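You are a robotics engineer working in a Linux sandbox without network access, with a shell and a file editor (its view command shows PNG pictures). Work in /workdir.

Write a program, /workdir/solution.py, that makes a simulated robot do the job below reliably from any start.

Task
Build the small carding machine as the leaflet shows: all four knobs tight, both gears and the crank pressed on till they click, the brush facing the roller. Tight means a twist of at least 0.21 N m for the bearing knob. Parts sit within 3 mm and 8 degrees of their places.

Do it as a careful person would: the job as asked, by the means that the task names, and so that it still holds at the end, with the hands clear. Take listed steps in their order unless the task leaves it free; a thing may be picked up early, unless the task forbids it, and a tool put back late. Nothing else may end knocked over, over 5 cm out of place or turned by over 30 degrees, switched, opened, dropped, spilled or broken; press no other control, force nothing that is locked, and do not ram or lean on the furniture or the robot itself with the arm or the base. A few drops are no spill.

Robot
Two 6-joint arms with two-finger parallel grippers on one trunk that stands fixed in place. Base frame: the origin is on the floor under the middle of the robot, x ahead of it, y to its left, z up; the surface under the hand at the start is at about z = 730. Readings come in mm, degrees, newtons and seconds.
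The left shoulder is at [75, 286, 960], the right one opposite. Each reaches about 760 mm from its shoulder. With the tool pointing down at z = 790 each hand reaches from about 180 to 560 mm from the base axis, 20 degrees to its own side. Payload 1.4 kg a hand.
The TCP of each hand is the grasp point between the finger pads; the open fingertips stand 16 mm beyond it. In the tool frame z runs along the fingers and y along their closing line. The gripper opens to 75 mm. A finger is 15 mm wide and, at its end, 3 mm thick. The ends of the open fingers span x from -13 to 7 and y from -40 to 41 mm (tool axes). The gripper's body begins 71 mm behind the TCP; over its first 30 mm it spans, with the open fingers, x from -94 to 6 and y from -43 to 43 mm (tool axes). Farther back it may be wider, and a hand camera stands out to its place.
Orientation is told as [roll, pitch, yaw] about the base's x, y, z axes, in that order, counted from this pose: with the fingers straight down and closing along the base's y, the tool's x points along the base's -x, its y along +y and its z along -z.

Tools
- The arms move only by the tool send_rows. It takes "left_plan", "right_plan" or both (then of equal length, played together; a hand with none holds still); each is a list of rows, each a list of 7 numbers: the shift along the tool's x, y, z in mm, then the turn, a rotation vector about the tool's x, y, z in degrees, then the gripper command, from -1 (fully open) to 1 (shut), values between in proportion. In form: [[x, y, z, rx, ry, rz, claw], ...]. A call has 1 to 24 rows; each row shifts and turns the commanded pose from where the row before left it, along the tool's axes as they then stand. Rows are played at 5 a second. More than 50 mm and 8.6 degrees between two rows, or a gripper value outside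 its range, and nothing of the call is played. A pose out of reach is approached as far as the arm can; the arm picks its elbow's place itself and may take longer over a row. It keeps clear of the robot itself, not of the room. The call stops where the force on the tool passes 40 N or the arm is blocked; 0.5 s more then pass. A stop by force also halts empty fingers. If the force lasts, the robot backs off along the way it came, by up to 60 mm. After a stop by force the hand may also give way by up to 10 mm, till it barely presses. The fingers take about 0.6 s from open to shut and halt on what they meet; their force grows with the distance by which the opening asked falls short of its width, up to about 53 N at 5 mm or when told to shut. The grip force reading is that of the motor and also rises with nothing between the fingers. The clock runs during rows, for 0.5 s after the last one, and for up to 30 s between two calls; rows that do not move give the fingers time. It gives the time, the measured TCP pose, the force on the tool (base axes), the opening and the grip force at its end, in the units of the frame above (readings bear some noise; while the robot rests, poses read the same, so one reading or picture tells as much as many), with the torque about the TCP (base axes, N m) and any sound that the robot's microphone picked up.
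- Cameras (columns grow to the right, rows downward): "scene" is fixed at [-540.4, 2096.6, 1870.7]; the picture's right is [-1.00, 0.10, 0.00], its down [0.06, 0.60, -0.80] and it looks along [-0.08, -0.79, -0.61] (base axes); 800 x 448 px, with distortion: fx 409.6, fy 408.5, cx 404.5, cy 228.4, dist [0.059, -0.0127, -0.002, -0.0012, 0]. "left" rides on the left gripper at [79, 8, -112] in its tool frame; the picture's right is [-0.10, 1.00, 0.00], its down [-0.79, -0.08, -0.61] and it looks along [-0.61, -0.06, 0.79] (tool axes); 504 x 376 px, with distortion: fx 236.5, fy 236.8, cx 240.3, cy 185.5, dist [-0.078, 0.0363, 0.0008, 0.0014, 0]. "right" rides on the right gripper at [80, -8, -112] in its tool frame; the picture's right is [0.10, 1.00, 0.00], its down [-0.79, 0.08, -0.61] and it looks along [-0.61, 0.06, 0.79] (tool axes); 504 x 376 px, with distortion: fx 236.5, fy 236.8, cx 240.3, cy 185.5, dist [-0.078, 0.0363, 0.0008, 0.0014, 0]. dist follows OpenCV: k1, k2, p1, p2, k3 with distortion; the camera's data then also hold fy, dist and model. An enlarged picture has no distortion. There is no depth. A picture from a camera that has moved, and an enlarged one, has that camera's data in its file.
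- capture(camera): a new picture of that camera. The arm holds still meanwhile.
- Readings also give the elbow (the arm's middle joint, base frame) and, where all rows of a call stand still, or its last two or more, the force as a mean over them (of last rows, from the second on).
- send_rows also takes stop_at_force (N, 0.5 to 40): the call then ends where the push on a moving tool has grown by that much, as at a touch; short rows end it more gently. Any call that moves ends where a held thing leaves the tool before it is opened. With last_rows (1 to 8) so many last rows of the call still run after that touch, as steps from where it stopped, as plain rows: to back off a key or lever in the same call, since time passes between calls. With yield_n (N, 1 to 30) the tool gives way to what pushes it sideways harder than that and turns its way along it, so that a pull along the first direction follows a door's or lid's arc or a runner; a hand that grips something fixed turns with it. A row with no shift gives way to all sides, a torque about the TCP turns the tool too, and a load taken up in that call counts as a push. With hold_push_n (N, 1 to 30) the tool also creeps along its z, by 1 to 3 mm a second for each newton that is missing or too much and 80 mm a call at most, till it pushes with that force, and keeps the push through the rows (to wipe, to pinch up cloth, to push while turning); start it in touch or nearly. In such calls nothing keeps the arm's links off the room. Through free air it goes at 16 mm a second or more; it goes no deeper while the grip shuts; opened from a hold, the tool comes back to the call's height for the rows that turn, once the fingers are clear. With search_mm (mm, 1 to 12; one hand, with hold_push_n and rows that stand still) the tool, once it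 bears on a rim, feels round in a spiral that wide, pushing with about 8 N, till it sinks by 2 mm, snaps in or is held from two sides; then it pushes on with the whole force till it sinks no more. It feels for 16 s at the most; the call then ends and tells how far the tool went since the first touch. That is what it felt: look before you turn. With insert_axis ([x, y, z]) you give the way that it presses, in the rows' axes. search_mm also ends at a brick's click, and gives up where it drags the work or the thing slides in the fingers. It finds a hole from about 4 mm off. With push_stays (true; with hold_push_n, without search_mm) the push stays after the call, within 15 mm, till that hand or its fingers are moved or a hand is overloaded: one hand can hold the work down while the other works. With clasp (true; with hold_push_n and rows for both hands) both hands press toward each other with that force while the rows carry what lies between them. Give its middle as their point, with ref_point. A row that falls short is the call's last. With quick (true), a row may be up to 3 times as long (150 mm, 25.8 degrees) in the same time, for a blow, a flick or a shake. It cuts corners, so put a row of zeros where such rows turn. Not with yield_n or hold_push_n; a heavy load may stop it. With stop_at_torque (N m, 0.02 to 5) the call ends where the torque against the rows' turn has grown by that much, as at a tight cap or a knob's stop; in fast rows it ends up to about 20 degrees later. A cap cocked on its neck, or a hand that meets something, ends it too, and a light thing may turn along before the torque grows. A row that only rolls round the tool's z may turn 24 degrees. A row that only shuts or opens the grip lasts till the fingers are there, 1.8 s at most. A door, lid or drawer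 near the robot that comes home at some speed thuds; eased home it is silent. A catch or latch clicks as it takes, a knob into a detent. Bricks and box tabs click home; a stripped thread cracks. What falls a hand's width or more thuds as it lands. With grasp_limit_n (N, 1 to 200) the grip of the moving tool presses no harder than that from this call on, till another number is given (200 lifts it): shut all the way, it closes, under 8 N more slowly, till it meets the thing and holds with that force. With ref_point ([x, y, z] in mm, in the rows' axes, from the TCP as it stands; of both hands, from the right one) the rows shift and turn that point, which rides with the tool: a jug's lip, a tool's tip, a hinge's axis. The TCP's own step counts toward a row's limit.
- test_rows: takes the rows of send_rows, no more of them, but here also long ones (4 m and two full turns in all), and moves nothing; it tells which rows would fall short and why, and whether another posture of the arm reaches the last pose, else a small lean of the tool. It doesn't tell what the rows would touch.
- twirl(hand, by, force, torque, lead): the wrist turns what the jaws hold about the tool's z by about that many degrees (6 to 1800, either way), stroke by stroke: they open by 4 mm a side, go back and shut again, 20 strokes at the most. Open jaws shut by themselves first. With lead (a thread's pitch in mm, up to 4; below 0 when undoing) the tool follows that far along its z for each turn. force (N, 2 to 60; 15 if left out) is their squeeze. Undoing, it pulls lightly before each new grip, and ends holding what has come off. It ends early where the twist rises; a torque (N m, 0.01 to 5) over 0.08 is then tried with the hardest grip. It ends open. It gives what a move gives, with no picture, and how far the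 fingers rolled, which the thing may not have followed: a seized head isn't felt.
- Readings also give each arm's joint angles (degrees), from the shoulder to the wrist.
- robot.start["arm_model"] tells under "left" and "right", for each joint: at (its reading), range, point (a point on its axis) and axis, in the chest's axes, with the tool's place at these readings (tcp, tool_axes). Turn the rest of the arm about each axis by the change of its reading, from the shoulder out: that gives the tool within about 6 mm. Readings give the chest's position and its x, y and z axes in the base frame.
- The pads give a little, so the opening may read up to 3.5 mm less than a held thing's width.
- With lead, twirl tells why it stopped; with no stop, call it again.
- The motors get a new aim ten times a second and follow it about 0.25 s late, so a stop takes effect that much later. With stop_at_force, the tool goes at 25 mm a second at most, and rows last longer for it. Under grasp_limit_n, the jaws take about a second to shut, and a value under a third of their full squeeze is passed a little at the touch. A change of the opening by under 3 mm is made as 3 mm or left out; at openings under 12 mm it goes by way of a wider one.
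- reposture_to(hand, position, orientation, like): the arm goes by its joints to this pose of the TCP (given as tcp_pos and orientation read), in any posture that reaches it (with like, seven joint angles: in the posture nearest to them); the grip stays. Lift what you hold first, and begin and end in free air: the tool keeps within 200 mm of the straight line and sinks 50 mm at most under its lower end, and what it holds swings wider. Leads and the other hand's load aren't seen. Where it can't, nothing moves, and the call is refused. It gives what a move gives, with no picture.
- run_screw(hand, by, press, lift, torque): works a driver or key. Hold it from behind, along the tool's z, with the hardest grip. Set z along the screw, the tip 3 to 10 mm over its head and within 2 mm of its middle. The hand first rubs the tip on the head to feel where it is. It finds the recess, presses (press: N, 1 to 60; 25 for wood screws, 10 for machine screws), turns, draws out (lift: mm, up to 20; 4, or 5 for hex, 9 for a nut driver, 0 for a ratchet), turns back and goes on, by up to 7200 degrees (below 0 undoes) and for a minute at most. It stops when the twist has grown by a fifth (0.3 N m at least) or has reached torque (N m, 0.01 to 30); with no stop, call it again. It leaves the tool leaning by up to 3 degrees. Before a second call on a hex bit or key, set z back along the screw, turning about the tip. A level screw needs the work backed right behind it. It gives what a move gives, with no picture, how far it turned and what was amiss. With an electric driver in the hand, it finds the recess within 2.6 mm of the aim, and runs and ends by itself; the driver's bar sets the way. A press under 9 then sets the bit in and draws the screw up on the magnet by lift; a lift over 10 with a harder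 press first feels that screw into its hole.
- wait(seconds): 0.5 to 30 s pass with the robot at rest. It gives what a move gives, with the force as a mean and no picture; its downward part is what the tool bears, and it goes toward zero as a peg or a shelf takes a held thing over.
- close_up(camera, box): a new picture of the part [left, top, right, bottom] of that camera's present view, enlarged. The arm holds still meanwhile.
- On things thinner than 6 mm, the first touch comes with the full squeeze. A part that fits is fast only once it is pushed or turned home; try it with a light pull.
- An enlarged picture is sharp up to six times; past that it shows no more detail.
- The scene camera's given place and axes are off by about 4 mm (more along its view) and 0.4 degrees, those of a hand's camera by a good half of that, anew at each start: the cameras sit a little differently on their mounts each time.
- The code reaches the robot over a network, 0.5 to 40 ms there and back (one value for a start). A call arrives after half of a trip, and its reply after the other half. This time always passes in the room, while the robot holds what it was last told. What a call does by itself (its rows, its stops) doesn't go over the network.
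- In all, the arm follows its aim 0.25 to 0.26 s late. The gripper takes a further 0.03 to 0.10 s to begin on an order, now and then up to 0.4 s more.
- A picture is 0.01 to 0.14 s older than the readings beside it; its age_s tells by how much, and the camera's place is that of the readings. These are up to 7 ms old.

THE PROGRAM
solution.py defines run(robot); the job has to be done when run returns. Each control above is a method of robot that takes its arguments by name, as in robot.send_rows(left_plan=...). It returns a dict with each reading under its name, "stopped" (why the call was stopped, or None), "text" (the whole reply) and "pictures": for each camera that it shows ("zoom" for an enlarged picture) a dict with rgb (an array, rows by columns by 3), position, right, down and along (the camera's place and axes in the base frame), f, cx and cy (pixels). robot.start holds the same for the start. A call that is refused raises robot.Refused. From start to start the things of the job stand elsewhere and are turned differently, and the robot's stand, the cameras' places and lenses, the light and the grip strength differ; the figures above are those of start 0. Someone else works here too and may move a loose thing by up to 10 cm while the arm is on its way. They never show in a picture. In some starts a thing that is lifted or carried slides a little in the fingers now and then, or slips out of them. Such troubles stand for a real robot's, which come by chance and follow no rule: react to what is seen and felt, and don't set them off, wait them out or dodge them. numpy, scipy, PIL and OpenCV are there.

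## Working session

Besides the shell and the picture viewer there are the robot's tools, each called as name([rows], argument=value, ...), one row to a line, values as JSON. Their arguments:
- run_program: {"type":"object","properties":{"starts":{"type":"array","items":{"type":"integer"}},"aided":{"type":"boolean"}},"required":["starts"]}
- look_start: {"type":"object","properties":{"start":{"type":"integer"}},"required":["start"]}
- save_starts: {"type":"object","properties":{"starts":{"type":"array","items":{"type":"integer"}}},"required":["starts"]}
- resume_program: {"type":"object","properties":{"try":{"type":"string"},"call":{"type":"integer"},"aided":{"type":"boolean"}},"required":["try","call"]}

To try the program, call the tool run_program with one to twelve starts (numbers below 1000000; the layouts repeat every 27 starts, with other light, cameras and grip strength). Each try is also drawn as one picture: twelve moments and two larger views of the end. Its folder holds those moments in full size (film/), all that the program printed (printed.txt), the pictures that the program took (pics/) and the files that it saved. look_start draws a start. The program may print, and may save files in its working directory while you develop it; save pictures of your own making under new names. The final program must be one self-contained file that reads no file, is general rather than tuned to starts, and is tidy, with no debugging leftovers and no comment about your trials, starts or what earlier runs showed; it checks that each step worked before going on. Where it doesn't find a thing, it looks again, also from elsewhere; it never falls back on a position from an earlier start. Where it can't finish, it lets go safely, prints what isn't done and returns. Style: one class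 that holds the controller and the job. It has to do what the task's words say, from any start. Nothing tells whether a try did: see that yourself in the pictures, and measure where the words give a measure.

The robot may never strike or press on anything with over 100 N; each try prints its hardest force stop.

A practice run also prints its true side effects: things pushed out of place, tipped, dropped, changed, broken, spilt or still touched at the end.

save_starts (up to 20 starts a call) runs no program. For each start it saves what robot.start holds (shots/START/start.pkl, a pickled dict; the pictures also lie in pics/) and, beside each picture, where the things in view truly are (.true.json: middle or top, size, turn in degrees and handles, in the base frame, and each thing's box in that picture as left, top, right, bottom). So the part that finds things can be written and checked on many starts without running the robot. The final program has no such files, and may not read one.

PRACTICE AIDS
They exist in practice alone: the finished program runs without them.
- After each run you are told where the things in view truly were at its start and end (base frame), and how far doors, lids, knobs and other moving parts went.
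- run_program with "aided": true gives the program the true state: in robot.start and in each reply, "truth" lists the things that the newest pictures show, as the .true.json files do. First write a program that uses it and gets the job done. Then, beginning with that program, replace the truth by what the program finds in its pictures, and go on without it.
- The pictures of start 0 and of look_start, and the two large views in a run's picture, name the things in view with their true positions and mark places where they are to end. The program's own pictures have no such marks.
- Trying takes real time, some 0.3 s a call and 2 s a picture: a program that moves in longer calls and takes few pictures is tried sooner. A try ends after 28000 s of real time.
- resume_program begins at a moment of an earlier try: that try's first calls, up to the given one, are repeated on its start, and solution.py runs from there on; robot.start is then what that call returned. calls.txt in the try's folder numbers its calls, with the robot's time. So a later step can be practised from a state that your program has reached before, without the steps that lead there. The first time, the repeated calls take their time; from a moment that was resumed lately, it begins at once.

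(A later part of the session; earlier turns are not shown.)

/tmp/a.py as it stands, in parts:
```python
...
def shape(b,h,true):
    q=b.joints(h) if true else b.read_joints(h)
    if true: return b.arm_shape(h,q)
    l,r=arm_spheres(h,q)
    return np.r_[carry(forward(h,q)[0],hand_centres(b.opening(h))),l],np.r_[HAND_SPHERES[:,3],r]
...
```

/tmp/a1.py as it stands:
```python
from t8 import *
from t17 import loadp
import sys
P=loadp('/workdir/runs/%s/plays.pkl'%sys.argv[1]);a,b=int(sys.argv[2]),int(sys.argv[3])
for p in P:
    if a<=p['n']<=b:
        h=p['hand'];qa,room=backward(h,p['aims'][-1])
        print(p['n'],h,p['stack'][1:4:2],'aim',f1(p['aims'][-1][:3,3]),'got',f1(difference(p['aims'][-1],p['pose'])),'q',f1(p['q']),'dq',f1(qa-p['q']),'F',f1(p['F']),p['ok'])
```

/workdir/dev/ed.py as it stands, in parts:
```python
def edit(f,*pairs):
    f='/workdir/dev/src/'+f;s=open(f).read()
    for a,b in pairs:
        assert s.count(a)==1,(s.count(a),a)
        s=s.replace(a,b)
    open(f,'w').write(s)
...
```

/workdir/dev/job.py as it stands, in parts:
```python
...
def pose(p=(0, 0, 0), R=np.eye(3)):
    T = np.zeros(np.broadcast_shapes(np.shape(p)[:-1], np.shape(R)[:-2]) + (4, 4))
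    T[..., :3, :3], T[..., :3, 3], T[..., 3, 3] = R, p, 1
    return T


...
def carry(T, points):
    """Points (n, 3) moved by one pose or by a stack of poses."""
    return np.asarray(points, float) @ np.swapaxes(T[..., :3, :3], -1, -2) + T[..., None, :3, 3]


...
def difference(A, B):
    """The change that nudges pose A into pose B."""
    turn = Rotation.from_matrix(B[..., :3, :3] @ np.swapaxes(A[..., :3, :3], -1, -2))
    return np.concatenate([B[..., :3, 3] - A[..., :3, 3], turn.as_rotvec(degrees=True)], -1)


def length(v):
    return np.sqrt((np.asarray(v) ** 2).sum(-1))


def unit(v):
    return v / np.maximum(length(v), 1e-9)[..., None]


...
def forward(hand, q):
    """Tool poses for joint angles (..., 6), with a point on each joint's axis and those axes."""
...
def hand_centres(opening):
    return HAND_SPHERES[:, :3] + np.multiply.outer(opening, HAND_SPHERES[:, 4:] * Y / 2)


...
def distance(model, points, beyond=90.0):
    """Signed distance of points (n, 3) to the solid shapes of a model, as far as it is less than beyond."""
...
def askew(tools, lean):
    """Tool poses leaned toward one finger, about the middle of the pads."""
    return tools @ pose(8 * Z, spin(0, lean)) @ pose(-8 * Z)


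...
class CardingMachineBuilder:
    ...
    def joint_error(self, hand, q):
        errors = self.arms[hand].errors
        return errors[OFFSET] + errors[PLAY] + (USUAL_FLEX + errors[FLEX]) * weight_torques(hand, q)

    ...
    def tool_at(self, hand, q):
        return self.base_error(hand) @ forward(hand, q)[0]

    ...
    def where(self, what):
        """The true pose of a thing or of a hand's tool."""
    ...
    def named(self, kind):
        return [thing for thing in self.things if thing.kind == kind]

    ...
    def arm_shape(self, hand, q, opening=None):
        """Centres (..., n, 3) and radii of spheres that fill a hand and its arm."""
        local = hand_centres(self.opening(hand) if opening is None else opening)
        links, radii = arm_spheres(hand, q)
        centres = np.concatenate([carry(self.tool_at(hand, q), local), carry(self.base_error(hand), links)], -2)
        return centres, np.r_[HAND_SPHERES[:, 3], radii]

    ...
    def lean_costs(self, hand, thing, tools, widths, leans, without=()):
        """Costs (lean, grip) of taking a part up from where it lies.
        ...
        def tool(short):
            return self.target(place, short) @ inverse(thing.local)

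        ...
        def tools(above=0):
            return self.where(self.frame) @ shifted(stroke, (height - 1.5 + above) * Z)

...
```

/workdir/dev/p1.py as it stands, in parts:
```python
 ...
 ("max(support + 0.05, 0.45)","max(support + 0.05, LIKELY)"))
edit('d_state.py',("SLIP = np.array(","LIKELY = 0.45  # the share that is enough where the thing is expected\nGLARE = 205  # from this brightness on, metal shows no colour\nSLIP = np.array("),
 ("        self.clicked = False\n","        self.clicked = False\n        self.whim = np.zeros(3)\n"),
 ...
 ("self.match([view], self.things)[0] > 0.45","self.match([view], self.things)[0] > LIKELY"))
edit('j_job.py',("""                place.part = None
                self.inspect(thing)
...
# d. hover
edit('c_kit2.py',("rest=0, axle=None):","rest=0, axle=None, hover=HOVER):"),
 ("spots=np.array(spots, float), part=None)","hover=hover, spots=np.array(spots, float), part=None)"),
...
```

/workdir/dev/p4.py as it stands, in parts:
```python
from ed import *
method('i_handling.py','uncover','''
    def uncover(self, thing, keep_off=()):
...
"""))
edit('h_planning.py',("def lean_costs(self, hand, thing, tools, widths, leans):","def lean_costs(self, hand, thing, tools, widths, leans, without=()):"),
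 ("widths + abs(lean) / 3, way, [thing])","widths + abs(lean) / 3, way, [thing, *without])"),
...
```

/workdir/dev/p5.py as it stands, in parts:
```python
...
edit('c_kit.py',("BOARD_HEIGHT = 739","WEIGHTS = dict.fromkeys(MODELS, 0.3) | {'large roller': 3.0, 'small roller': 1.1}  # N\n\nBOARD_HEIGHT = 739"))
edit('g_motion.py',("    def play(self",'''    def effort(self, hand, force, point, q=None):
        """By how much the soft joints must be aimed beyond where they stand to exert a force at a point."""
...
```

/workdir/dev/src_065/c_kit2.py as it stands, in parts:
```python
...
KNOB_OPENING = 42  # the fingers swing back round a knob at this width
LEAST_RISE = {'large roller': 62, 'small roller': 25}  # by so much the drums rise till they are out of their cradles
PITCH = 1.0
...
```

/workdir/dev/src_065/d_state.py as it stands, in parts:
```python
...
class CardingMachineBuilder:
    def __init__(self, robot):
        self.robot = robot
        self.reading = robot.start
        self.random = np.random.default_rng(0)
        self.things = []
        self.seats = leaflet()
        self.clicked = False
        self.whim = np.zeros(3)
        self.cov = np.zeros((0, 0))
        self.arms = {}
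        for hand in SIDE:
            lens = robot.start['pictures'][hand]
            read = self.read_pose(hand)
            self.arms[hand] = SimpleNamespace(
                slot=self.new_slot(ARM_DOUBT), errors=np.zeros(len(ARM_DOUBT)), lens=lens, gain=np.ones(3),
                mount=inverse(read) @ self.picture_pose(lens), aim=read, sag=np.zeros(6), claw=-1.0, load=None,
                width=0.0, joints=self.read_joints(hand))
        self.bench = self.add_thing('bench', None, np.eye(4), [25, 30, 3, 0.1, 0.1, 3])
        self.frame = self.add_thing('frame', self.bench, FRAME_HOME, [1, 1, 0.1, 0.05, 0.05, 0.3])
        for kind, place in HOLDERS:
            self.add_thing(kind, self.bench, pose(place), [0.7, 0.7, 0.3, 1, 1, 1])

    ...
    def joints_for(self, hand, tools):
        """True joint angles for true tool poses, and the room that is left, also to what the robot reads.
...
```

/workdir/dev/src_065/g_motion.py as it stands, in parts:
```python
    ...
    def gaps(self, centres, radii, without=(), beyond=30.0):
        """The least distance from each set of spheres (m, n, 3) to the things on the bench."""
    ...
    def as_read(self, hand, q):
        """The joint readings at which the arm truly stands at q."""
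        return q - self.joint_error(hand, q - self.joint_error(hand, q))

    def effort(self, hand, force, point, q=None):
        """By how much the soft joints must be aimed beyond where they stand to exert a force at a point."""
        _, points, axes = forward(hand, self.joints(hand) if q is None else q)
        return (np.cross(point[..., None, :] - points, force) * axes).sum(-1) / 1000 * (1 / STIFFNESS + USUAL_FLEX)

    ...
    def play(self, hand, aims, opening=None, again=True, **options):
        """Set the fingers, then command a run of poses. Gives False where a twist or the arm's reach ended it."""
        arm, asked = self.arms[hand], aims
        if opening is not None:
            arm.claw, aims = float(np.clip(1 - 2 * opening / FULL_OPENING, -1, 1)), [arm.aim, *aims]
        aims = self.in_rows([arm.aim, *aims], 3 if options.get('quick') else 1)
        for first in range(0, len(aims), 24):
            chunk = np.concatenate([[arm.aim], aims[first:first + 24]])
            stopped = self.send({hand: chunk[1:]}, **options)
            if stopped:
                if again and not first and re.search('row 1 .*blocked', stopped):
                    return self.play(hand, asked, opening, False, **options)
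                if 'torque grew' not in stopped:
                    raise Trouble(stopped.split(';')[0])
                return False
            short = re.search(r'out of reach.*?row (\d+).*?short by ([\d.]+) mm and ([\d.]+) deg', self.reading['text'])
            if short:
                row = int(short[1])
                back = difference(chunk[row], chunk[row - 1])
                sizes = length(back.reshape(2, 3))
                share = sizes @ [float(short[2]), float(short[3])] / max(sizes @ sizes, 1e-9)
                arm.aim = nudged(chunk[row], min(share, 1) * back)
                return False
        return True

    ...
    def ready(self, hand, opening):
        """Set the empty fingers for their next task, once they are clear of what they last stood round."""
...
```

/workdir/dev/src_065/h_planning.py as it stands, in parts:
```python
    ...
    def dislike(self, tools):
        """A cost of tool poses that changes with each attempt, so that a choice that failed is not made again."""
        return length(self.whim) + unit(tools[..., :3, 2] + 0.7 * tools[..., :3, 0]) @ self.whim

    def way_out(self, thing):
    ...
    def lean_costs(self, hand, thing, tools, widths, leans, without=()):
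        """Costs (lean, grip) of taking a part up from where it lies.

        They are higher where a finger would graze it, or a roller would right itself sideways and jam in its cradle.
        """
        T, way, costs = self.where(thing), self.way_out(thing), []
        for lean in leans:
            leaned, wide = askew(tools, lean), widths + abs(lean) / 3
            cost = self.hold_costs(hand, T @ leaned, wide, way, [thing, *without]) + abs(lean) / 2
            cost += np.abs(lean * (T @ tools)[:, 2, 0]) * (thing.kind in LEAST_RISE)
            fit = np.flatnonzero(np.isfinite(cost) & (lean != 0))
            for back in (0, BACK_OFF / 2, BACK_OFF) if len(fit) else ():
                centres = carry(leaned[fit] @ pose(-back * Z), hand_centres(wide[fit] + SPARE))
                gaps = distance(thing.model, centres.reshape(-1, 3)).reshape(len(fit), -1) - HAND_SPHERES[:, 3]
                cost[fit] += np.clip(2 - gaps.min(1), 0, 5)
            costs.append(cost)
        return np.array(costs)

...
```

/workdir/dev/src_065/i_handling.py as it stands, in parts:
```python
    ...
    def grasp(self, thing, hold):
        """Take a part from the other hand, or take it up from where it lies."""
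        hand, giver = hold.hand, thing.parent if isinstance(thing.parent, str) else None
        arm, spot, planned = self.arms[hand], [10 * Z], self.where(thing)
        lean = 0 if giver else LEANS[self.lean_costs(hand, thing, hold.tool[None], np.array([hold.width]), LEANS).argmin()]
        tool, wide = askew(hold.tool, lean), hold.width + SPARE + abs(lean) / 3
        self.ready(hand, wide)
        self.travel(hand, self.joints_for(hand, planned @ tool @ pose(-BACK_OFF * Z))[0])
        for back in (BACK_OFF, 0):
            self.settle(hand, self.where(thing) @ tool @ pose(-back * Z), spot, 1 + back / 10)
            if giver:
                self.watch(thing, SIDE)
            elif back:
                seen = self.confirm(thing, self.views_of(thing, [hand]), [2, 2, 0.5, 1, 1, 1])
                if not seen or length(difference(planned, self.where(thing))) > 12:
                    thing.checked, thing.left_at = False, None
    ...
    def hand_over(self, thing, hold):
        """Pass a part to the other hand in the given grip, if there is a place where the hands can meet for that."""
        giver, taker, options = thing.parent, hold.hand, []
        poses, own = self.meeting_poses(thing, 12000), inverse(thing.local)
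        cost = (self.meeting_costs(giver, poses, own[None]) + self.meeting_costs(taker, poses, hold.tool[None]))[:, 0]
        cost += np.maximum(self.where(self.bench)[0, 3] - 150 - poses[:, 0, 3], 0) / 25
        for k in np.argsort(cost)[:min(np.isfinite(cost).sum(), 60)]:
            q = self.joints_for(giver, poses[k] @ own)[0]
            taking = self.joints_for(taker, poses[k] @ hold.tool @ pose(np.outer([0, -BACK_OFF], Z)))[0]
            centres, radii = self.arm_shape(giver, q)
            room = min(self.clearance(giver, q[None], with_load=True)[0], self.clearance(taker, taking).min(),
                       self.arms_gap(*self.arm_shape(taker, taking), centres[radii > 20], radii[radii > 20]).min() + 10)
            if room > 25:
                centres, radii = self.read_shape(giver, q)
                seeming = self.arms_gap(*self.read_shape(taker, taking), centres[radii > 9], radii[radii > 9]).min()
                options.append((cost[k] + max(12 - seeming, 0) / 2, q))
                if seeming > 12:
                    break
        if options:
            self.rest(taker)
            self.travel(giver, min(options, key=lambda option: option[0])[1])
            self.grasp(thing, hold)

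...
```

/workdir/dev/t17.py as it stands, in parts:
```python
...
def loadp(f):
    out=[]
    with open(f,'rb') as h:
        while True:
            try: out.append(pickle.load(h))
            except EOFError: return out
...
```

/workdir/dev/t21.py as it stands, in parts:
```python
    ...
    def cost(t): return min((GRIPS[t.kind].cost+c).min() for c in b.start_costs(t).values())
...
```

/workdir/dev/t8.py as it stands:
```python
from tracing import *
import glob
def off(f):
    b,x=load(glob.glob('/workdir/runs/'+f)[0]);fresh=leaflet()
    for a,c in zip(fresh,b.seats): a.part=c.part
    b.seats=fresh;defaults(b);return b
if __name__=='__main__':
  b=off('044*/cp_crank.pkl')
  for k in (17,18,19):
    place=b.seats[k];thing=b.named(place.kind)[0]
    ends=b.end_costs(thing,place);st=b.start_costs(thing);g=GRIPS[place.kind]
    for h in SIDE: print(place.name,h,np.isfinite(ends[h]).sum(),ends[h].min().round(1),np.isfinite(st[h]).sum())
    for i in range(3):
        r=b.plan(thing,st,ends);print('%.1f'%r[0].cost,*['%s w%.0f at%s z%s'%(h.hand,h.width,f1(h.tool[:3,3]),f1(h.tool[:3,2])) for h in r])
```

```bash
cd /workdir/dev; export PYTHONPATH=/workdir/dev:$PYTHONPATH; for r in "279 282" "358 361" "1197 1201" "1283 1286" "1304 1308" "1483 1487"; do python3 /tmp/a1.py 065_start147 $r | cut -c1-230; echo; done; grep -c "blocked" ../runs/06[035]_*/log.txt | grep -v ":0"; grep -n "^ *\(280\|1199\) " ../runs/065_start147/calls.txt | cut -c1-400
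```

```text
279 right ['trace', 'get_clear'] aim [535.5 -128.9 856.8] got [-2.5 1.2 -8.5 0.1 0.7 0.1] q [25.4 52.2 59.7 57.9 92.8 -63.5] dq [-0.1 -0.6 -0.8 0.7 0.3 -0.1] F [0.2 0.0 -1.7] True
280 right ['follow', 'travel'] aim [426.9 44.7 1038.5] got [-0.1 -1.8 -21.4 -2.4 3.9 -0.5] q [33.5 11.5 127.7 -40.1 47.2 -63.7] dq [-0.0 -0.9 -0.0 -3.3 -0.4 -0.4] F [-0.2 -0.5 -1.0] None
281 right ['follow', 'rest'] aim [313.7 -323.7 1021.6] got [2.6 1.0 -4.9 1.2 -0.8 0.8] q [-4.5 -17.4 112.1 59.0 89.6 -4.5] dq [0.7 0.3 -1.5 1.9 1.8 0.9] F [0.4 0.4 -1.6] True
282 left ['follow', 'travel'] aim [340.7 195.0 1073.1] got [0.9 1.4 -0.6 0.2 -0.2 -0.4] q [10.0 -8.1 94.4 66.2 77.7 24.0] dq [0.3 -0.1 -0.1 0.1 0.1 0.7] F [2.3 0.3 1.1] True

358 right ['trace', 'get_clear'] aim [497.8 -348.7 807.6] got [-0.3 1.3 -3.9 0.3 0.4 -0.0] q [-2.7 26.6 127.4 -18.8 105.2 23.5] dq [-0.1 -0.6 0.2 -0.1 0.1 -0.4] F [1.7 -0.1 -1.7] True
359 right ['follow', 'travel'] aim [322.7 121.3 1051.3] got [3.4 -0.4 -4.8 -0.5 0.5 -0.5] q [64.6 5.5 112.5 -7.6 102.0 -36.1] dq [0.4 -0.7 0.3 -0.3 -0.0 -0.3] F [-0.9 0.1 -1.3] None
360 right ['follow', 'rest'] aim [314.2 -323.4 1020.0] got [-1.2 2.1 -1.7 0.0 0.2 0.5] q [-3.4 -16.7 110.9 61.0 91.2 -3.8] dq [-0.4 0.2 -0.5 0.1 0.0 -0.0] F [2.1 -0.1 0.7] True
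361 left ['follow', 'travel'] aim [340.4 194.1 1072.9] got [1.8 1.0 -0.2 -0.0 -0.0 -0.2] q [10.2 -8.0 94.2 66.1 77.8 24.7] dq [0.3 -0.3 0.2 0.1 0.2 0.5] F [1.2 -0.1 1.3] True

1197 right ['trace', 'get_clear'] aim [372.8 139.9 935.0] got [0.9 -0.7 -3.5 -0.0 -0.0 0.3] q [57.2 23.3 111.7 -15.8 111.0 54.8] dq [0.3 -0.4 -0.4 0.9 0.4 0.3] F [0.8 1.4 -0.1] True
1199 right ['play', 'fingers'] aim [373.3 137.6 930.2] got [0.3 -0.2 0.1 0.1 -0.0 0.1] q [57.1 23.1 111.7 -15.1 110.9 55.0] dq [0.1 0.1 -0.0 0.1 0.1 0.1] F [0.4 -0.1 -0.3] None
1199 right ['fingers', 'grasp'] aim [372.8 139.9 935.0] got [0.8 -2.5 -4.7 -0.3 0.4 0.2] q [57.1 23.1 111.7 -15.1 110.9 55.0] dq [0.4 -0.2 -0.4 0.2 0.5 0.1] F [0.4 -0.1 -0.3] None
1200 left ['trace', 'get_clear'] aim [463.8 206.4 915.4] got [-0.1 1.2 -3.7 -0.0 0.5 0.1] q [12.6 28.4 83.9 53.0 91.2 7.3] dq [0.2 -0.5 -0.2 0.1 0.2 0.1] F [-6.1 0.4 -1.6] True
1201 left ['follow', 'rest'] aim [278.7 323.5 1013.4] got [1.7 -0.4 -2.9 0.4 0.4 -0.0] q [-6.4 -16.5 111.1 68.6 88.8 -2.4] dq [-0.5 -0.6 -0.2 0.4 -0.5 -0.2] F [1.2 -0.9 0.4] True

1284 right ['follow', 'travel'] aim [329.7 119.2 947.2] got [0.9 -0.4 -1.6 -0.3 0.6 -0.2] q [69.7 26.6 131.9 -58.8 114.5 -78.0] dq [0.1 0.2 0.2 -1.0 -0.0 -0.5] F [0.0 -0.7 -0.2] None
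1285 right ['follow', 'rest'] aim [314.6 -323.3 1020.3] got [0.2 -1.0 -2.5 -0.0 0.1 0.5] q [-4.1 -16.5 111.0 60.5 90.8 -4.7] dq [0.3 -0.1 -0.6 0.5 0.3 0.7] F [-1.3 0.6 -1.8] True
1286 left ['follow', 'travel'] aim [341.6 193.6 1073.1] got [0.0 -0.1 -2.8 0.7 0.5 0.1] q [10.9 -7.6 94.1 66.5 78.7 25.3] dq [-0.4 -0.4 0.0 -0.2 -0.8 -0.2] F [-1.3 -0.4 -1.1] True

1304 left ['fingers', 'f'] aim [361.8 138.0 928.9] got [1.4 0.6 -1.5 0.2 0.2 0.2] q [-1.1 13.8 138.3 9.9 26.2 111.1] dq [0.0 -0.2 0.1 0.3 -0.2 -0.2] F [-2.0 -0.4 -0.5] True
1306 right ['play', 'fingers'] aim [330.9 101.6 988.8] got [0.2 -0.2 -0.1 0.0 0.0 0.0] q [68.3 22.6 137.3 -66.1 112.6 -101.5] dq [0.1 0.1 -0.0 -0.1 0.0 -0.1] F [-0.7 -1.1 -0.1] None
1306 right ['fingers', 'f'] aim [329.8 103.0 988.7] got [1.3 -1.6 -0.0 0.3 0.1 -0.1] q [68.3 22.6 137.3 -66.1 112.6 -101.5] dq [0.3 0.1 -0.2 0.3 0.2 -0.2] F [-0.7 -1.1 -0.1] None
1307 left ['trace', 'get_clear'] aim [358.0 172.8 982.2] got [-5.1 -4.5 -18.0 2.7 2.7 -0.5] q [-7.2 8.2 130.4 39.1 27.8 96.2] dq [-1.2 -0.9 -1.2 0.9 -3.1 -1.1] F [-0.6 -5.1 -5.3] True
1308 left ['follow', 'rest'] aim [279.1 323.5 1013.9] got [0.3 -1.3 -1.9 -0.0 0.8 0.4] q [-6.5 -16.6 110.8 69.1 88.6 -1.9] dq [-0.4 -0.6 0.1 -0.2 -0.4 -0.8] F [-1.0 0.8 -2.5] True

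1483 right ['trace', 'go_to'] aim [325.2 68.9 1071.1] got [-0.2 -1.8 -1.4 0.0 0.1 -0.1] q [48.9 -3.4 142.0 -55.6 68.9 -27.1] dq [0.3 0.1 -0.5 0.3 0.2 -0.1] F [-1.2 -0.4 1.6] True
1485 right ['play', 'trace'] aim [324.8 68.7 1070.7] got [-0.2 -1.1 -0.6 -0.1 0.0 0.1] q [49.1 -3.4 141.9 -55.6 69.0 -27.1] dq [0.1 0.2 -0.2 -0.1 0.2 0.0] F [0.2 0.2 1.0] None
1485 right ['trace', 'settle'] aim [324.8 68.7 1070.7] got [-0.2 -1.1 -0.6 -0.1 0.0 0.1] q [49.1 -3.4 141.9 -55.6 69.0 -27.1] dq [0.1 0.2 -0.2 -0.1 0.2 0.0] F [0.2 0.2 1.0] None
1486 left ['follow', 'rest'] aim [278.9 323.5 1013.9] got [3.0 -0.1 -3.0 0.9 0.2 0.6] q [-6.0 -16.6 111.2 68.1 89.5 -1.6] dq [-0.9 -0.6 -0.4 0.9 -1.3 -1.1] F [2.3 -0.1 0.7] True
1487 right ['follow', 'rest'] aim [314.0 -323.3 1019.8] got [-0.6 2.8 0.5 0.3 0.2 0.4] q [-3.3 -16.5 110.2 61.5 91.0 -3.8] dq [-0.5 -0.1 0.3 -0.4 0.1 -0.2] F [-1.2 0.4 -2.2] True

../runs/060_start101/log.txt:1
../runs/060_start93/log.txt:4
../runs/065_start147/log.txt:6
280:280 371.1 s send_rows
1199:1199 1845.2 s send_rows
```

```bash
cd /workdir/dev; sed -n 1,124p src/a_geometry.py | sed -n 55,124p; sed -n 156,204p src/a_geometry.py
```

```text
    return Rotation.from_rotvec(vector, degrees=True).as_matrix()


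def nudged(T, change):
    """The pose shifted by change[:3] and turned about its own origin by change[3:]."""
    change = np.asarray(change, float)
    return pose(T[..., :3, 3] + change[..., :3], turning(change[..., 3:]) @ T[..., :3, :3])


def shifted(T, shift):
    return pose(T[..., :3, 3] + shift, T[..., :3, :3])


def difference(A, B):
    """The change that nudges pose A into pose B."""
    turn = Rotation.from_matrix(B[..., :3, :3] @ np.swapaxes(A[..., :3, :3], -1, -2))
    return np.concatenate([B[..., :3, 3] - A[..., :3, 3], turn.as_rotvec(degrees=True)], -1)


def length(v):
    return np.sqrt((np.asarray(v) ** 2).sum(-1))


def unit(v):
    return v / np.maximum(length(v), 1e-9)[..., None]


def grid(*values):
    return [g.ravel() for g in np.meshgrid(*values, indexing='ij')]


def twists(origin, axes=np.eye(3)):
    """Columns: motion at the base origin for unit shifts along, then unit turns about, the axes."""
    turns = np.radians(axes.T)
    return np.block([[axes, np.cross(origin, turns).T], [np.zeros((3, 3)), turns.T]])


# ---------------------------------------------------------------- arms

SIDE = {'left': 1, 'right': -1}
OTHER = {'left': 'right', 'right': 'left'}
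JOINT_LOW = np.array([-148, -88, 2, -88, 2, -118.0])
JOINT_HIGH = np.array([173, 118, 175, 88, 178, 118.0])
SHOULDER = np.array([60, 300, 960.0])
SHOULDER_OUT, UPPER_ARM, FOREARM, WRIST = 20, 264, np.array([245, 0, 60.0]), 74
WRIST_TO_TCP = np.array([44, 0, 166.3])
FULL_OPENING = 75
STIFFNESS = np.radians([80, 80, 80, 10, 10, 10])  # N m for each degree that a joint is held off its aim


def forward(hand, q):
    """Tool poses for joint angles (..., 6), with a point on each joint's axis and those axes."""
    side, q = SIDE[hand], np.moveaxis(np.asarray(q, float), -1, 0)
    swing = spin(2, -side * q[0])
    upper = swing @ spin(1, q[1])
    fore = upper @ spin(1, q[2] - 90)
    pitch = fore @ spin(1, q[3])
    yaw = pitch @ spin(2, side * (q[4] - 90))
    R = yaw @ spin(0, -side * q[5]) @ spin(1, 90)
    base = SHOULDER * [1, side, 1] + 0 * swing[..., 0]
    shoulder = base + SHOULDER_OUT * swing[..., 0]
    elbow = shoulder + UPPER_ARM * upper[..., 2]
    wrist = elbow + fore @ FOREARM
    centre = wrist + WRIST * pitch[..., 0]
    points = np.stack([base, shoulder, elbow, wrist, centre, centre], -2)
    across = swing[..., 1]
    axes = np.stack([-side * swing[..., 2], across, across, across, side * pitch[..., 2], -side * yaw[..., 0]], -2)
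    return pose(centre + R @ WRIST_TO_TCP, R), points, axes


def weight_torques(hand, q):
    """Rough torque (N m) of the arm's own weight about each joint."""
    tool, points, axes = forward(hand, q)
    links = (points[..., 1:5, :] + points[..., 2:6, :]) / 2
    centres = np.concatenate([links, carry(tool, [[-35, 0, -90]])], -2)
    newtons = np.array([14, 10, 4.5, 4, 7.0])
    beyond = np.arange(5) >= np.arange(6)[:, None] - 1
    arms = ((centres[..., None, :, :] - points[..., None, :]) * (newtons * beyond)[..., None]).sum(-2)
    return (np.cross(arms, -Z) * axes).sum(-1) / 1000


def hand_outline(opening):
    """Convex pieces of a hand in its tool frame, as corner points."""
    finger = np.array([[7.5, 0, 17], [7.5, 4, 17], [-7.5, 0, 17], [-7.5, 4, 17], [8, 0, -66], [8, 27, -66],
                       [8, 25, -48], [-58, 0, -41], [-58, 20, -41], [-58, 0, -66]]) + [0, opening / 2 - 0.5, 0]
    knuckle = np.array(list(itertools.product((-95, -50), (opening / 2 - 12, opening / 2 + 20), (-52, -66))))
    body = np.array(list(itertools.product((-95, 8), (-48, 48), (-62, -100))))
    return [finger, finger * [1, -1, 1], knuckle, knuckle * [1, -1, 1], body]


def hand_spheres():
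    """Spheres (x, y, z, radius, finger side) that fill a shut hand in its tool frame."""
    rows = [(14, 1.8, (-5, 0, 5)), (7, 2.4, (-10, -3, 4.5)), (-1, 3.2, (-17, -7, 4)), (-10, 4.2, (-24, -15, -6, 3)),
            (-22, 6.5, (-33, -21, -10, 1)), (-36, 9.5, (-43, -28, -14, -2)), (-52, 12.5, (-50, -35, -20, -5))]
    spheres = [(x, side * r, z, r, side) for z, r, xs in rows for x in xs for side in (1, -1)]
    spheres += [(x, side * 6, -63, 13, side) for x in (-82, -66) for side in (1, -1)]
    spheres += [(x, y, -78, 16, 0) for x in (-79, -55, -31, -8) for y in (-29, 0, 29)]
    spheres += [(-44, 0, z, 32, 0) for z in (-110, -140, -170, -195)] + [(-81, 0, -102, 19, 0)]
    spheres += [(x, 0, -125, 12, 0) for x in (0, 20, 40, 60)] + [(89, y, -122, 17, 0) for y in (-8, 8)]
    return np.array(spheres, float)


HAND_SPHERES = hand_spheres()


def hand_centres(opening):
    return HAND_SPHERES[:, :3] + np.multiply.outer(opening, HAND_SPHERES[:, 4:] * Y / 2)


def arm_spheres(hand, q):
    """Centres and radii of spheres round the links, from the wrist back to the shoulder."""
    _, points, axes = forward(hand, q)
    shoulder, elbow, wrist, centre = (points[..., k, :] for k in (1, 2, 3, 4))
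    centres = [centre + 72 * SIDE[hand] * axes[..., 4, :]] + [wrist + s * (centre - wrist) for s in (0, 0.6)]
    centres += [wrist + s * (elbow - wrist) for s in (0.25, 0.5, 0.75, 1)]
    centres += [elbow + s * (shoulder - elbow) for s in (0.25, 0.5, 0.75)]
    return np.stack(centres, -2), np.array([44, 44, 44, 42, 45, 50, 55, 50, 50, 50.0])
```

```bash
cd /workdir/dev; export PYTHONPATH=/workdir/dev:$PYTHONPATH; cat /tmp/a1.py | head -20; cat > /tmp/w6.py <<'E'
from t24 import *
for run in ('065_start147','060_start93'):
    b=off(run+'/cp_last.pkl');P=loadp('/workdir/runs/%s/plays.pkl'%run)
    blocked={int(l.split()[0]) for l in open('/workdir/runs/%s/log.txt'%run) if 'TROUBLE' in l and 'blocked' in l}
    rows=[]
    for p in P:
        if p['hand']!='right': continue
        q=p['q'];T=b.tool_at('right',q+b.joint_error('right',q));d=difference(p['pose'],T)
        c,r=b.arm_shape('right',q+b.joint_error('right',q));tr=(distance(TRUNK,c)-r)
        rows.append((p['n'],length(d[:3]),length(d[3:]),tr[:len(HAND_SPHERES)].min(),tr[len(HAND_SPHERES):-3].min(),tr[-3:].min(),*q))
    R=np.array(rows);isb=np.isin(R[:,0],list(blocked))
    print(run,'blocked:');print(np.round(R[isb],0).astype(int))
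    print('others, largest dev:');o=R[~isb];print(np.round(o[np.argsort(-o[:,1])[:12]],0).astype(int))
E
python3 /tmp/w6.py
```

```text
from t8 import *
from t17 import loadp
import sys
P=loadp('/workdir/runs/%s/plays.pkl'%sys.argv[1]);a,b=int(sys.argv[2]),int(sys.argv[3])
for p in P:
    if a<=p['n']<=b:
        h=p['hand'];qa,room=backward(h,p['aims'][-1])
        print(p['n'],h,p['stack'][1:4:2],'aim',f1(p['aims'][-1][:3,3]),'got',f1(difference(p['aims'][-1],p['pose'])),'q',f1(p['q']),'dq',f1(qa-p['q']),'F',f1(p['F']),p['ok'])
065_start147 blocked:
[[ 280   50   10   58   35  -48   34   12  128  -40   47  -64]
 [ 359   56   11   58   35  -47   65    6  112   -8  102  -36]
 [1199   58   11   51   35  -52   57   23  112  -15  111   55]
 [1199   58   11   51   35  -52   57   23  112  -15  111   55]
 [1284   51   11   54   35  -54   70   27  132  -59  114  -78]
 [1306   50   11   58   35  -52   68   23  137  -66  113 -102]
 [1306   50   11   58   35  -52   68   23  137  -66  113 -102]
 [1485   54   10   58   35  -47   49   -3  142  -56   69  -27]
 [1485   54   10   58   35  -47   49   -3  142  -56   69  -27]]
others, largest dev:
[[1191   61   12   58   35  -52   55   38  104  -23  109   54]
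 [  76   61   12   58   35  -41   63   54   85  -36  127   17]
 [  59   61   12   58   35  -38   62   58   75  -29  131   19]
 [  77   61   12   58   35  -41   63   54   85  -36  127   16]
 [  60   60   12   58   35  -38   62   58   75  -29  132   19]
 [  58   60   12   58   35  -38   62   58   75  -28  132   20]
 [1193   60   11   58   35  -52   55   38  104  -23  108   53]
 [  78   60   12   58   35  -41   63   54   85  -36  127   16]
 [1187   60   11   58   35  -53   56   37  105  -23  109   54]
 [1182   60   11   58   35  -54   56   36  107  -24  109   54]
 [1189   60   11   58   35  -53   55   38  104  -24  109   54]
 [1188   60   11   58   35  -53   55   38  105  -24  109   54]]
060_start93 blocked:
[[  59   61   12   58   35  -40   65   55   82  -33  134   20]
 [ 256   55   10   58   35  -48   34    1  133  -26   73  -14]
 [ 264   56   10   58   35  -48   53   -1  127  -24   70  -19]
 [1127   61   12   52   35  -54   58   25  108  -12  113   57]
 [1127   61   12   52   35  -54   58   25  108  -12  113   57]]
others, largest dev:
[[1118   62   12   58   35  -54   55   38  104  -22  110   56]
 [  57   62   12   58   35  -38   62   58   75  -29  132   19]
 [1120   62   12   58   35  -53   55   38  103  -22  110   55]
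 [1119   62   12   58   35  -53   55   38  103  -22  110   55]
 [1112   62   12   58   35  -54   56   37  105  -22  111   56]
 [1121   61   11   58   35  -53   55   38  103  -22  110   55]
 [1123   61   12   58   35  -54   56   37  105  -22  111   56]
 [  56   61   12   58   35  -38   62   58   75  -29  132   19]
 [1125   61   12   53   35  -54   58   25  108  -13  112   56]
 [1111   60   12   56   35  -54   58   25  108  -14  112   57]
 [  61   60   12   58   35  -40   65   55   82  -33  134   20]
 [  61   60   12   58   35  -40   65   55   82  -33  134   20]]
```

```bash
cd /workdir/dev; export PYTHONPATH=/workdir/dev:$PYTHONPATH; cat > /tmp/w7.py <<'E'
from t24 import *
def graze(th,tools,wide):
    out=[]
    for back in (0,16,32):
        c=carry(tools@pose(-back*Z),hand_centres(wide+SPARE))
        out.append((distance(th.model,c.reshape(-1,3)).reshape(len(tools),-1)-HAND_SPHERES[:,3]).min(1))
    return np.array(out).T
for run in ('065_start153','065_start135','065_start155'):
  b=off(run+'/cp_large_roller.pkl');th=b.named('large roller')[0];g=GRIPS[th.kind];T=b.where(th);b.whim=np.zeros(3)
  for rise in (62,42):
    LEAST_RISE['large roller']=rise
    c=b.lean_costs('left',th,g.tool,g.width,LEANS)+g.cost
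    for f in np.argsort(c.ravel())[:5]:
        i,k=divmod(f,c.shape[1]);lean=LEANS[i];tl=T@g.tool[k]
        print(run,rise,'cost %.1f lean %d z%s at %s'%(c[i,k],lean,f1(tl[:3,2]),f1(carry(tl,[8*Z])[0]-T[:3,3])),'gaps',f1(graze(th,askew(g.tool[k:k+1],lean),g.width[k:k+1]+abs(lean)/3)[0]))
E
python3 /tmp/w7.py; sed -n 66,72p src/c_kit.py; grep -n "roller'" src/c_kit.py; cat src/i_udrag.py
```

```text
065_start153 62 cost 33.4 lean -24 z[-0.0 0.6 -0.8] at [0.0 12.3 33.8] gaps [-0.1 2.0 9.0]
065_start153 62 cost 33.5 lean -24 z[-0.0 0.5 -0.9] at [0.0 12.3 33.8] gaps [2.0 4.1 12.4]
065_start153 62 cost 33.8 lean -24 z[-0.0 0.6 -0.8] at [0.2 0.0 36.0] gaps [3.3 5.4 15.3]
065_start153 62 cost 34.8 lean -24 z[-0.0 -0.0 -1.0] at [0.4 -31.2 -18.0] gaps [-9.0 -8.3 -8.1]
065_start153 62 cost 35.9 lean -24 z[-0.0 0.5 -0.9] at [-0.2 23.1 27.6] gaps [-1.8 -0.8 5.2]
065_start153 42 cost 24.7 lean -24 z[-0.0 0.2 -1.0] at [0.7 -35.4 6.3] gaps [1.8 1.7 5.2]
065_start153 42 cost 28.0 lean -24 z[-0.0 0.5 -0.9] at [0.0 12.3 33.8] gaps [2.0 4.1 12.4]
065_start153 42 cost 28.1 lean -24 z[-0.0 0.3 -0.9] at [-0.2 23.1 27.6] gaps [-0.1 2.0 9.0]
065_start153 42 cost 29.1 lean -24 z[-0.0 0.3 -0.9] at [0.0 12.3 33.8] gaps [3.3 5.4 15.3]
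065_start153 42 cost 29.3 lean -24 z[-0.0 -0.0 -1.0] at [0.7 -35.4 6.3] gaps [-0.5 -1.1 0.8]
065_start135 62 cost 10.7 lean 16 z[-0.0 0.0 -1.0] at [-1.2 31.1 18.0] gaps [3.7 3.2 6.3]
065_start135 62 cost 12.0 lean 16 z[-0.0 0.0 -1.0] at [-1.4 35.4 6.3] gaps [1.2 1.1 1.6]
065_start135 62 cost 12.5 lean 16 z[-0.0 0.0 -1.0] at [-0.8 23.1 27.6] gaps [4.1 4.1 12.0]
065_start135 62 cost 12.7 lean 24 z[-0.0 0.0 -1.0] at [-1.2 31.1 18.0] gaps [2.4 2.2 9.0]
065_start135 62 cost 12.8 lean 24 z[-0.0 0.0 -1.0] at [-0.3 12.3 33.8] gaps [3.3 7.6 16.3]
065_start135 42 cost 9.6 lean 16 z[-0.0 0.0 -1.0] at [-1.2 31.1 18.0] gaps [3.7 3.2 6.3]
065_start135 42 cost 10.0 lean 16 z[-0.0 0.0 -1.0] at [-0.8 23.1 27.6] gaps [4.1 4.1 12.0]
065_start135 42 cost 10.5 lean 16 z[-0.0 0.0 -1.0] at [-0.3 12.3 33.8] gaps [4.6 6.2 13.5]
065_start135 42 cost 10.7 lean 16 z[-0.0 0.0 -1.0] at [1.1 -23.1 27.6] gaps [3.7 4.1 12.0]
065_start135 42 cost 10.8 lean 16 z[-0.0 0.0 -1.0] at [0.1 -0.0 24.0] gaps [1.4 2.4 6.2]
065_start155 62 cost 13.1 lean 24 z[-0.0 -0.0 -1.0] at [0.5 31.2 18.0] gaps [2.4 2.2 9.0]
065_start155 62 cost 13.2 lean 24 z[-0.0 -0.0 -1.0] at [0.2 -12.3 33.8] gaps [3.3 7.6 16.3]
065_start155 62 cost 13.3 lean 24 z[-0.0 -0.0 -1.0] at [0.5 12.3 33.8] gaps [3.3 7.6 16.3]
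065_start155 62 cost 13.3 lean 24 z[-0.0 -0.0 -1.0] at [0.0 -23.1 27.6] gaps [3.3 5.4 15.3]
065_start155 62 cost 13.3 lean 24 z[-0.0 -0.0 -1.0] at [0.4 0.0 36.0] gaps [3.3 8.9 16.3]
065_start155 42 cost 13.0 lean 24 z[-0.0 -0.0 -1.0] at [0.5 31.2 18.0] gaps [2.4 2.2 9.0]
065_start155 42 cost 13.0 lean 24 z[-0.0 -0.0 -1.0] at [0.2 -12.3 33.8] gaps [3.3 7.6 16.3]
065_start155 42 cost 13.0 lean 24 z[-0.0 -0.0 -1.0] at [0.5 12.3 33.8] gaps [3.3 7.6 16.3]
065_start155 42 cost 13.0 lean 24 z[-0.0 -0.0 -1.0] at [0.4 0.0 36.0] gaps [3.3 8.9 16.3]
065_start155 42 cost 13.1 lean 24 z[-0.0 -0.0 -1.0] at [0.0 -23.1 27.6] gaps [3.3 5.4 15.3]


def roller_shapes(radius, tip):
    """A roller from the middle of its drum, with the long end of its axle toward -x."""
    return [rod('card', 0, (0, 0), radius + 4, (-24, 24), sharp=0), rod('pale', 0, (0, 0), radius, (-27, 27), fillet=1.5),
            rod('brass', 0, (0, 0), 12.8, mark(-27)), rod('steel', 0, (0, 0), 5, (-54, 52)),
            rod('steel', 0, (0, 0), 3.5, (-tip, -54), fillet=1)]
114:    'small roller': make_model(roller_shapes(18, 65), spin(2, [0, 180])),
115:    'large roller': make_model(roller_shapes(48, 78), spin(2, [0, 180])),
134:WEIGHTS = dict.fromkeys(MODELS, 0.3) | {'large roller': 3.0, 'small roller': 1.1}  # N
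140:HOLDERS = [('small roller', (90, -262.5, 29)), ('large roller', (90, 257.5, 59)), ('large gear', (-65, 253.3, 59.5)),


    # ------------------------------------------------------------ moving the frame

    def station(self, place):
        """Where the frame should stand for a seat to be in reach; None if it may stay.

        For the parts that lie across the far rail, a distant frame comes as near as the holders let it, with its
        left end first. From the washers on it stands within five centimetres of where it stood.
        """
        bench = self.where(self.bench)
        ahead = (bench @ FRAME_HOME)[0, 3]
        started = any(other.part or other is place for other in self.seats if other.kind == 'washer')
        if place.kind == 'washer' and ahead > 560:
            nearer = np.interp(ahead, (535, 585, 650, 670), (0, 28, 28, 43))
            turn = np.interp(ahead, (650, 670), (0, -11)) if place.home[1, 3] < 0 else 0
        elif max(ahead, self.where(self.frame)[0, 3]) > 510 and not started:
            nearer, turn = (np.interp(ahead, (550, 585, 635, 685), values) for values in ((18, 55, 58, 48), (8, 14, 24, 36)))
        else:
            return None
        return bench @ nudged(FRAME_HOME, [-nearer, 0, 0, 0, 0, turn])

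    def stage(self, place):
        """Bring the frame to its station for a seat, one end at a time, with the loose parts out of its way."""
        goal = self.station(place)
        if goal is None:
            return
        end = None
        for tolerance in (14, 8, 8, 8, 10, 12, 14):
            start = self.where(self.frame)
            misses = (carry(goal, NEAR_STUDS) - carry(start, NEAR_STUDS)) @ goal[:3, 0]
            ways = misses + 0.13 * misses[::-1]
            if np.abs(ways).max() < tolerance:
                return
            sweep = [(self.frame.model, nudged(start, share * difference(start, goal))) for share in (0.35, 0.7, 1.05)]
            for arm in self.arms.values():
                if arm.load:
                    self.put_down(arm.load, keep_off=sweep)
            self.vacate(sweep)
            end = min((abs(way) < tolerance, k == end, abs(way), k) for k, way in enumerate(ways))[-1]
            self.drag(NEAR_STUDS[end], ways[end] * unit(goal[:3, 0] + start[:3, 0]))
            self.find_frame()
        raise Trouble('the frame does not move as it is drawn')

    def stud_grip(self, stud, way):
        """The hand, and its tool pose on the frame, with which a stud is best drawn along way."""
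        grips, options = pose(stud) @ STUD_GRIPS, []
        tools, widths = self.where(self.frame) @ grips, np.full(len(grips), 6.0)
        for hand in SIDE:
            costs = np.maximum(self.hold_costs(hand, tools, widths, 0 * Z, ()),
                               self.hold_costs(hand, shifted(tools, way), widths, -way, self.with_riders(self.frame)))
            for k in np.flatnonzero(np.isfinite(costs)):
                q = self.joints_for(hand, shifted(tools[k], way))[0]
                effort = self.effort(hand, DRAG * unit(way), tools[k, :3, 3] + way, q)
                if slack(self.as_read(hand, q) + 1.5 * effort) > 10:
                    options.append((costs[k] + np.abs(effort).max() / 2 + grips[k, 2, 3] / 8, hand, grips[k]))
        if not options:
            raise Trouble('there is no hold on the frame')
        return min(options, key=lambda option: option[0])[1:]

    def haul(self, hand, way):
        """Draw what the hand grips along way, with as much force as that turns out to need."""
        start = self.where(hand)
        goal, force = shifted(start, way), DRAG * unit(way)
        line = shifted(start, np.outer(np.linspace(0, 1, int(length(way) / 5) + 3), way))
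        rise = np.minimum(np.arange(1, len(line) + 1) / 3, 1)
        for _ in range(4):
            effort = self.effort(hand, force, goal[:3, 3], self.joints_for(hand, goal)[0])
            moving = self.trace(hand, line, np.outer(rise, effort))
            left = (goal - self.where(hand))[:3, 3] * [1, 1, 0]
            if not moving or left @ unit(way) < 4:
                return
            force, line, rise = force + 0.25 * left * min(1, 12 / length(left)), np.array([goal] * 2), np.ones(2)

    def drag(self, stud, way):
        """Take the frame by a stud and draw that end of it along way."""
        frame = self.frame
        hand, grip = self.stud_grip(stud, way)
        self.ready(hand, 6 + SPARE)
        self.travel(hand, self.joints_for(hand, self.where(frame) @ grip @ pose(-BACK_OFF * Z))[0])
        for back in (BACK_OFF, 0):
            self.absorb([self.snap(hand, (self.where(frame) @ grip)[:3, 3] + 70 * CUBE)])
            self.settle(hand, self.where(frame) @ grip @ pose(-back * Z), [12 * Z], 1.5 + back / 10)
        self.fingers(hand, 0)
        start = self.where(hand)
        if self.holds(hand, 6):
            with contextlib.suppress(Trouble):
                self.haul(hand, way)
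            self.ease(hand, self.where(hand))
        pivot = carry(self.where(frame), [stud * [0, -0.7, 0]])[0]
        before, after = (unit((T[:3, 3] - pivot) * [1, 1, 0]) for T in (start, self.where(hand)))
        turned = pose(pivot, spin(2, np.degrees(np.arcsin(np.cross(before, after)[2])))) @ pose(-pivot) @ self.where(frame)
        self.believe(frame, self.bench, inverse(self.where(self.bench)) @ turned, [5, 4, 0, 0, 0, 3])
        self.fingers(hand, 6 + SPARE)
        self.back_off(hand)
```

```bash
cd /workdir/dev; export PYTHONPATH=/workdir/dev:$PYTHONPATH; cat > /tmp/e66.py <<'E'
from ed import *
edit('c_kit2.py',("{'large roller': 62, 'small roller': 25}  # by so much the drums rise till they are out of their cradles","{'large roller': 42, 'small roller': 25}  # by so much the drums rise to be well out of their cradles"))
edit('h_planning.py',("cost[fit] += np.clip(2 - gaps.min(1), 0, 5)","cost[fit] += np.where(gaps.min(1) > -4, np.clip(2 - gaps.min(1), 0, 5), np.inf)"),
("        return length(self.whim) + unit(tools[..., :3, 2] + 0.7 * tools[..., :3, 0]) @ self.whim\n",
"""        again = sum(12 * np.exp(-(length(difference(used[None], tools)) / 15) ** 2) for used in self.used_grips)
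        return again + length(self.whim) + unit(tools[:, :3, 2] + 0.7 * tools[:, :3, 0]) @ self.whim
"""))
edit('d_state.py',("        self.whim = np.zeros(3)\n","        self.whim = np.zeros(3)\n        self.used_grips = []\n"))
edit('j_job.py',("        self.clicked = False\n        for attempt","        self.clicked, self.used_grips = False, []\n        for attempt"))
edit('i_handling.py',("        self.ready(hand, wide)\n","        self.used_grips.append(planned @ tool)\n        self.ready(hand, wide)\n"),
("""        for k in np.argsort(cost)[:min(np.isfinite(cost).sum(), 60)]:
""","""        fit = np.flatnonzero(np.isfinite(cost))
        for hand, tool in ((giver, own), (taker, hold.tool)) if len(fit) else ():
            cost[fit] += np.maximum(self.misreading(hand, poses[fit] @ tool) - 42, 0) / 2
        for k in fit[np.argsort(cost[fit])[:60]]:
"""))
edit('g_motion.py',("    def effort(self, hand,",'''    def misreading(self, hand, tools):
        """How far from each of some true tool poses the robot reads the tool. Where that is far, its moves get stopped."""
        return length((forward(hand, self.as_read(hand, self.joints_for(hand, tools)[0]))[0] - tools)[:, :3, 3])

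    def effort(self, hand,'''),
("""                if 'torque grew' not in stopped:
""","""                if 'torque grew' not in stopped and (len(asked) or 'blocked' not in stopped):
"""))
s=open('tracing.py').read()
s=s.replace("    pass\n","    b.__dict__.setdefault('used_grips',[])\n",1) if "    pass\n" in s else s
open('tracing.py','w').write(s)
E
grep -n -A6 "^def defaults" tracing.py; python3 /tmp/e66.py; grep -n -A6 "^def defaults" tracing.py; cd ..; ./full.sh 065_start153 large_roller
```

```text
116:def defaults(b):
117-    pass
118-    b.__dict__.setdefault('whim',np.zeros(3))
119-    for t in b.things: t.__dict__.setdefault('margin',0.0);t.__dict__.setdefault('parallax',0.0)
120-def begin(robot,cp=None):
121-    r=Counter(robot)
122-    if not cp: return Traced(r)
116:def defaults(b):
117-    b.__dict__.setdefault('used_grips',[])
118-    b.__dict__.setdefault('whim',np.zeros(3))
119-    for t in b.things: t.__dict__.setdefault('margin',0.0);t.__dict__.setdefault('parallax',0.0)
120-def begin(robot,cp=None):
121-    r=Counter(robot)
122-    if not cp: return Traced(r)
 320   453  CHECKPOINT large roller
/workdir/runs/065_start153
```

resume_program(try="065_start153", call=320)

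```text
start 153: the program ran to its end; ended at 1342 s after 681 calls; force stops 0; side effects: none; picture: runs/066_start153/film.png
truly, at the start (base frame, mm): feed chute middle [527.0, 253.0, 749.0], turned 17.0 degrees; bearing block middle [595.0, 478.0, 747.0], turned 0.0 degrees; bearing cap middle [595.0, -238.0, 746.0], turned 0.0 degrees; brass washer middle [460.0, 30.0, 749.0], turned -90.0 degrees; brass washer middle [460.0, -20.0, 749.0], turned -90.0 degrees; bearing block middle [547.0, 535.0, 747.0], turned 179.0 degrees; bearing cap middle [551.0, -333.0, 744.0], turned 12.0 degrees; brass washer middle [460.0, -70.0, 749.0], turned -90.0 degrees; brass washer middle [460.0, -120.0, 749.0], turned -90.0 degrees; large carding roller middle [667.0, 377.0, 798.0], turned -90.0 degrees; small carding roller middle [674.0, -143.0, 768.0], turned -90.0 degrees; packer brush middle [486.0, 77.0, 758.0], turned -31.0 degrees; batt pick middle [535.0, 125.0, 793.0], turned -90.0 degrees; bearing knob middle [562.0, 45.0, 752.0], turned 61.0 degrees; bearing knob middle [448.0, 372.0, 755.0], turned -30.0 degrees; bearing knob middle [413.0, 218.0, 746.0], turned 19.0 degrees
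truly, at the end (base frame, mm): feed chute middle [675.0, 235.0, 797.0], turned -102.0 degrees; bearing block middle [610.0, 124.0, 813.0], turned -102.0 degrees; bearing cap middle [610.0, 124.0, 828.0], turned 78.0 degrees; brass washer middle [634.0, 230.0, 837.0], turned 138.0 degrees; bearing block middle [689.0, 108.0, 813.0], turned 78.0 degrees; bearing cap middle [689.0, 108.0, 828.0], turned 78.0 degrees; brass washer middle [588.0, 20.0, 837.0], turned -62.0 degrees; brass washer middle [711.0, 213.0, 837.0], turned -122.0 degrees; large carding roller middle [629.0, 79.0, 821.0], turned -101.0 degrees; small carding roller middle [652.0, 157.0, 821.0], turned 78.0 degrees; packer brush middle [484.0, 78.0, 758.0], turned -29.0 degrees; batt pick middle [533.0, 125.0, 793.0], turned -90.0 degrees; bearing knob middle [466.0, 168.0, 752.0], turned 139.0 degrees; bearing knob middle [711.0, 213.0, 861.0], turned -15.0 degrees; bearing knob middle [413.0, 218.0, 746.0], turned 19.0 degrees; bearing knob middle [414.0, -229.0, 746.0], turned 117.0 degrees
large roller: stopped in row 1 (left hand): the held thing left the tool
CRASH ValueError('Expected `matrix` to have shape (3, 3) or (N, 3, 3), got (24, 36, 3, 3)')
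```

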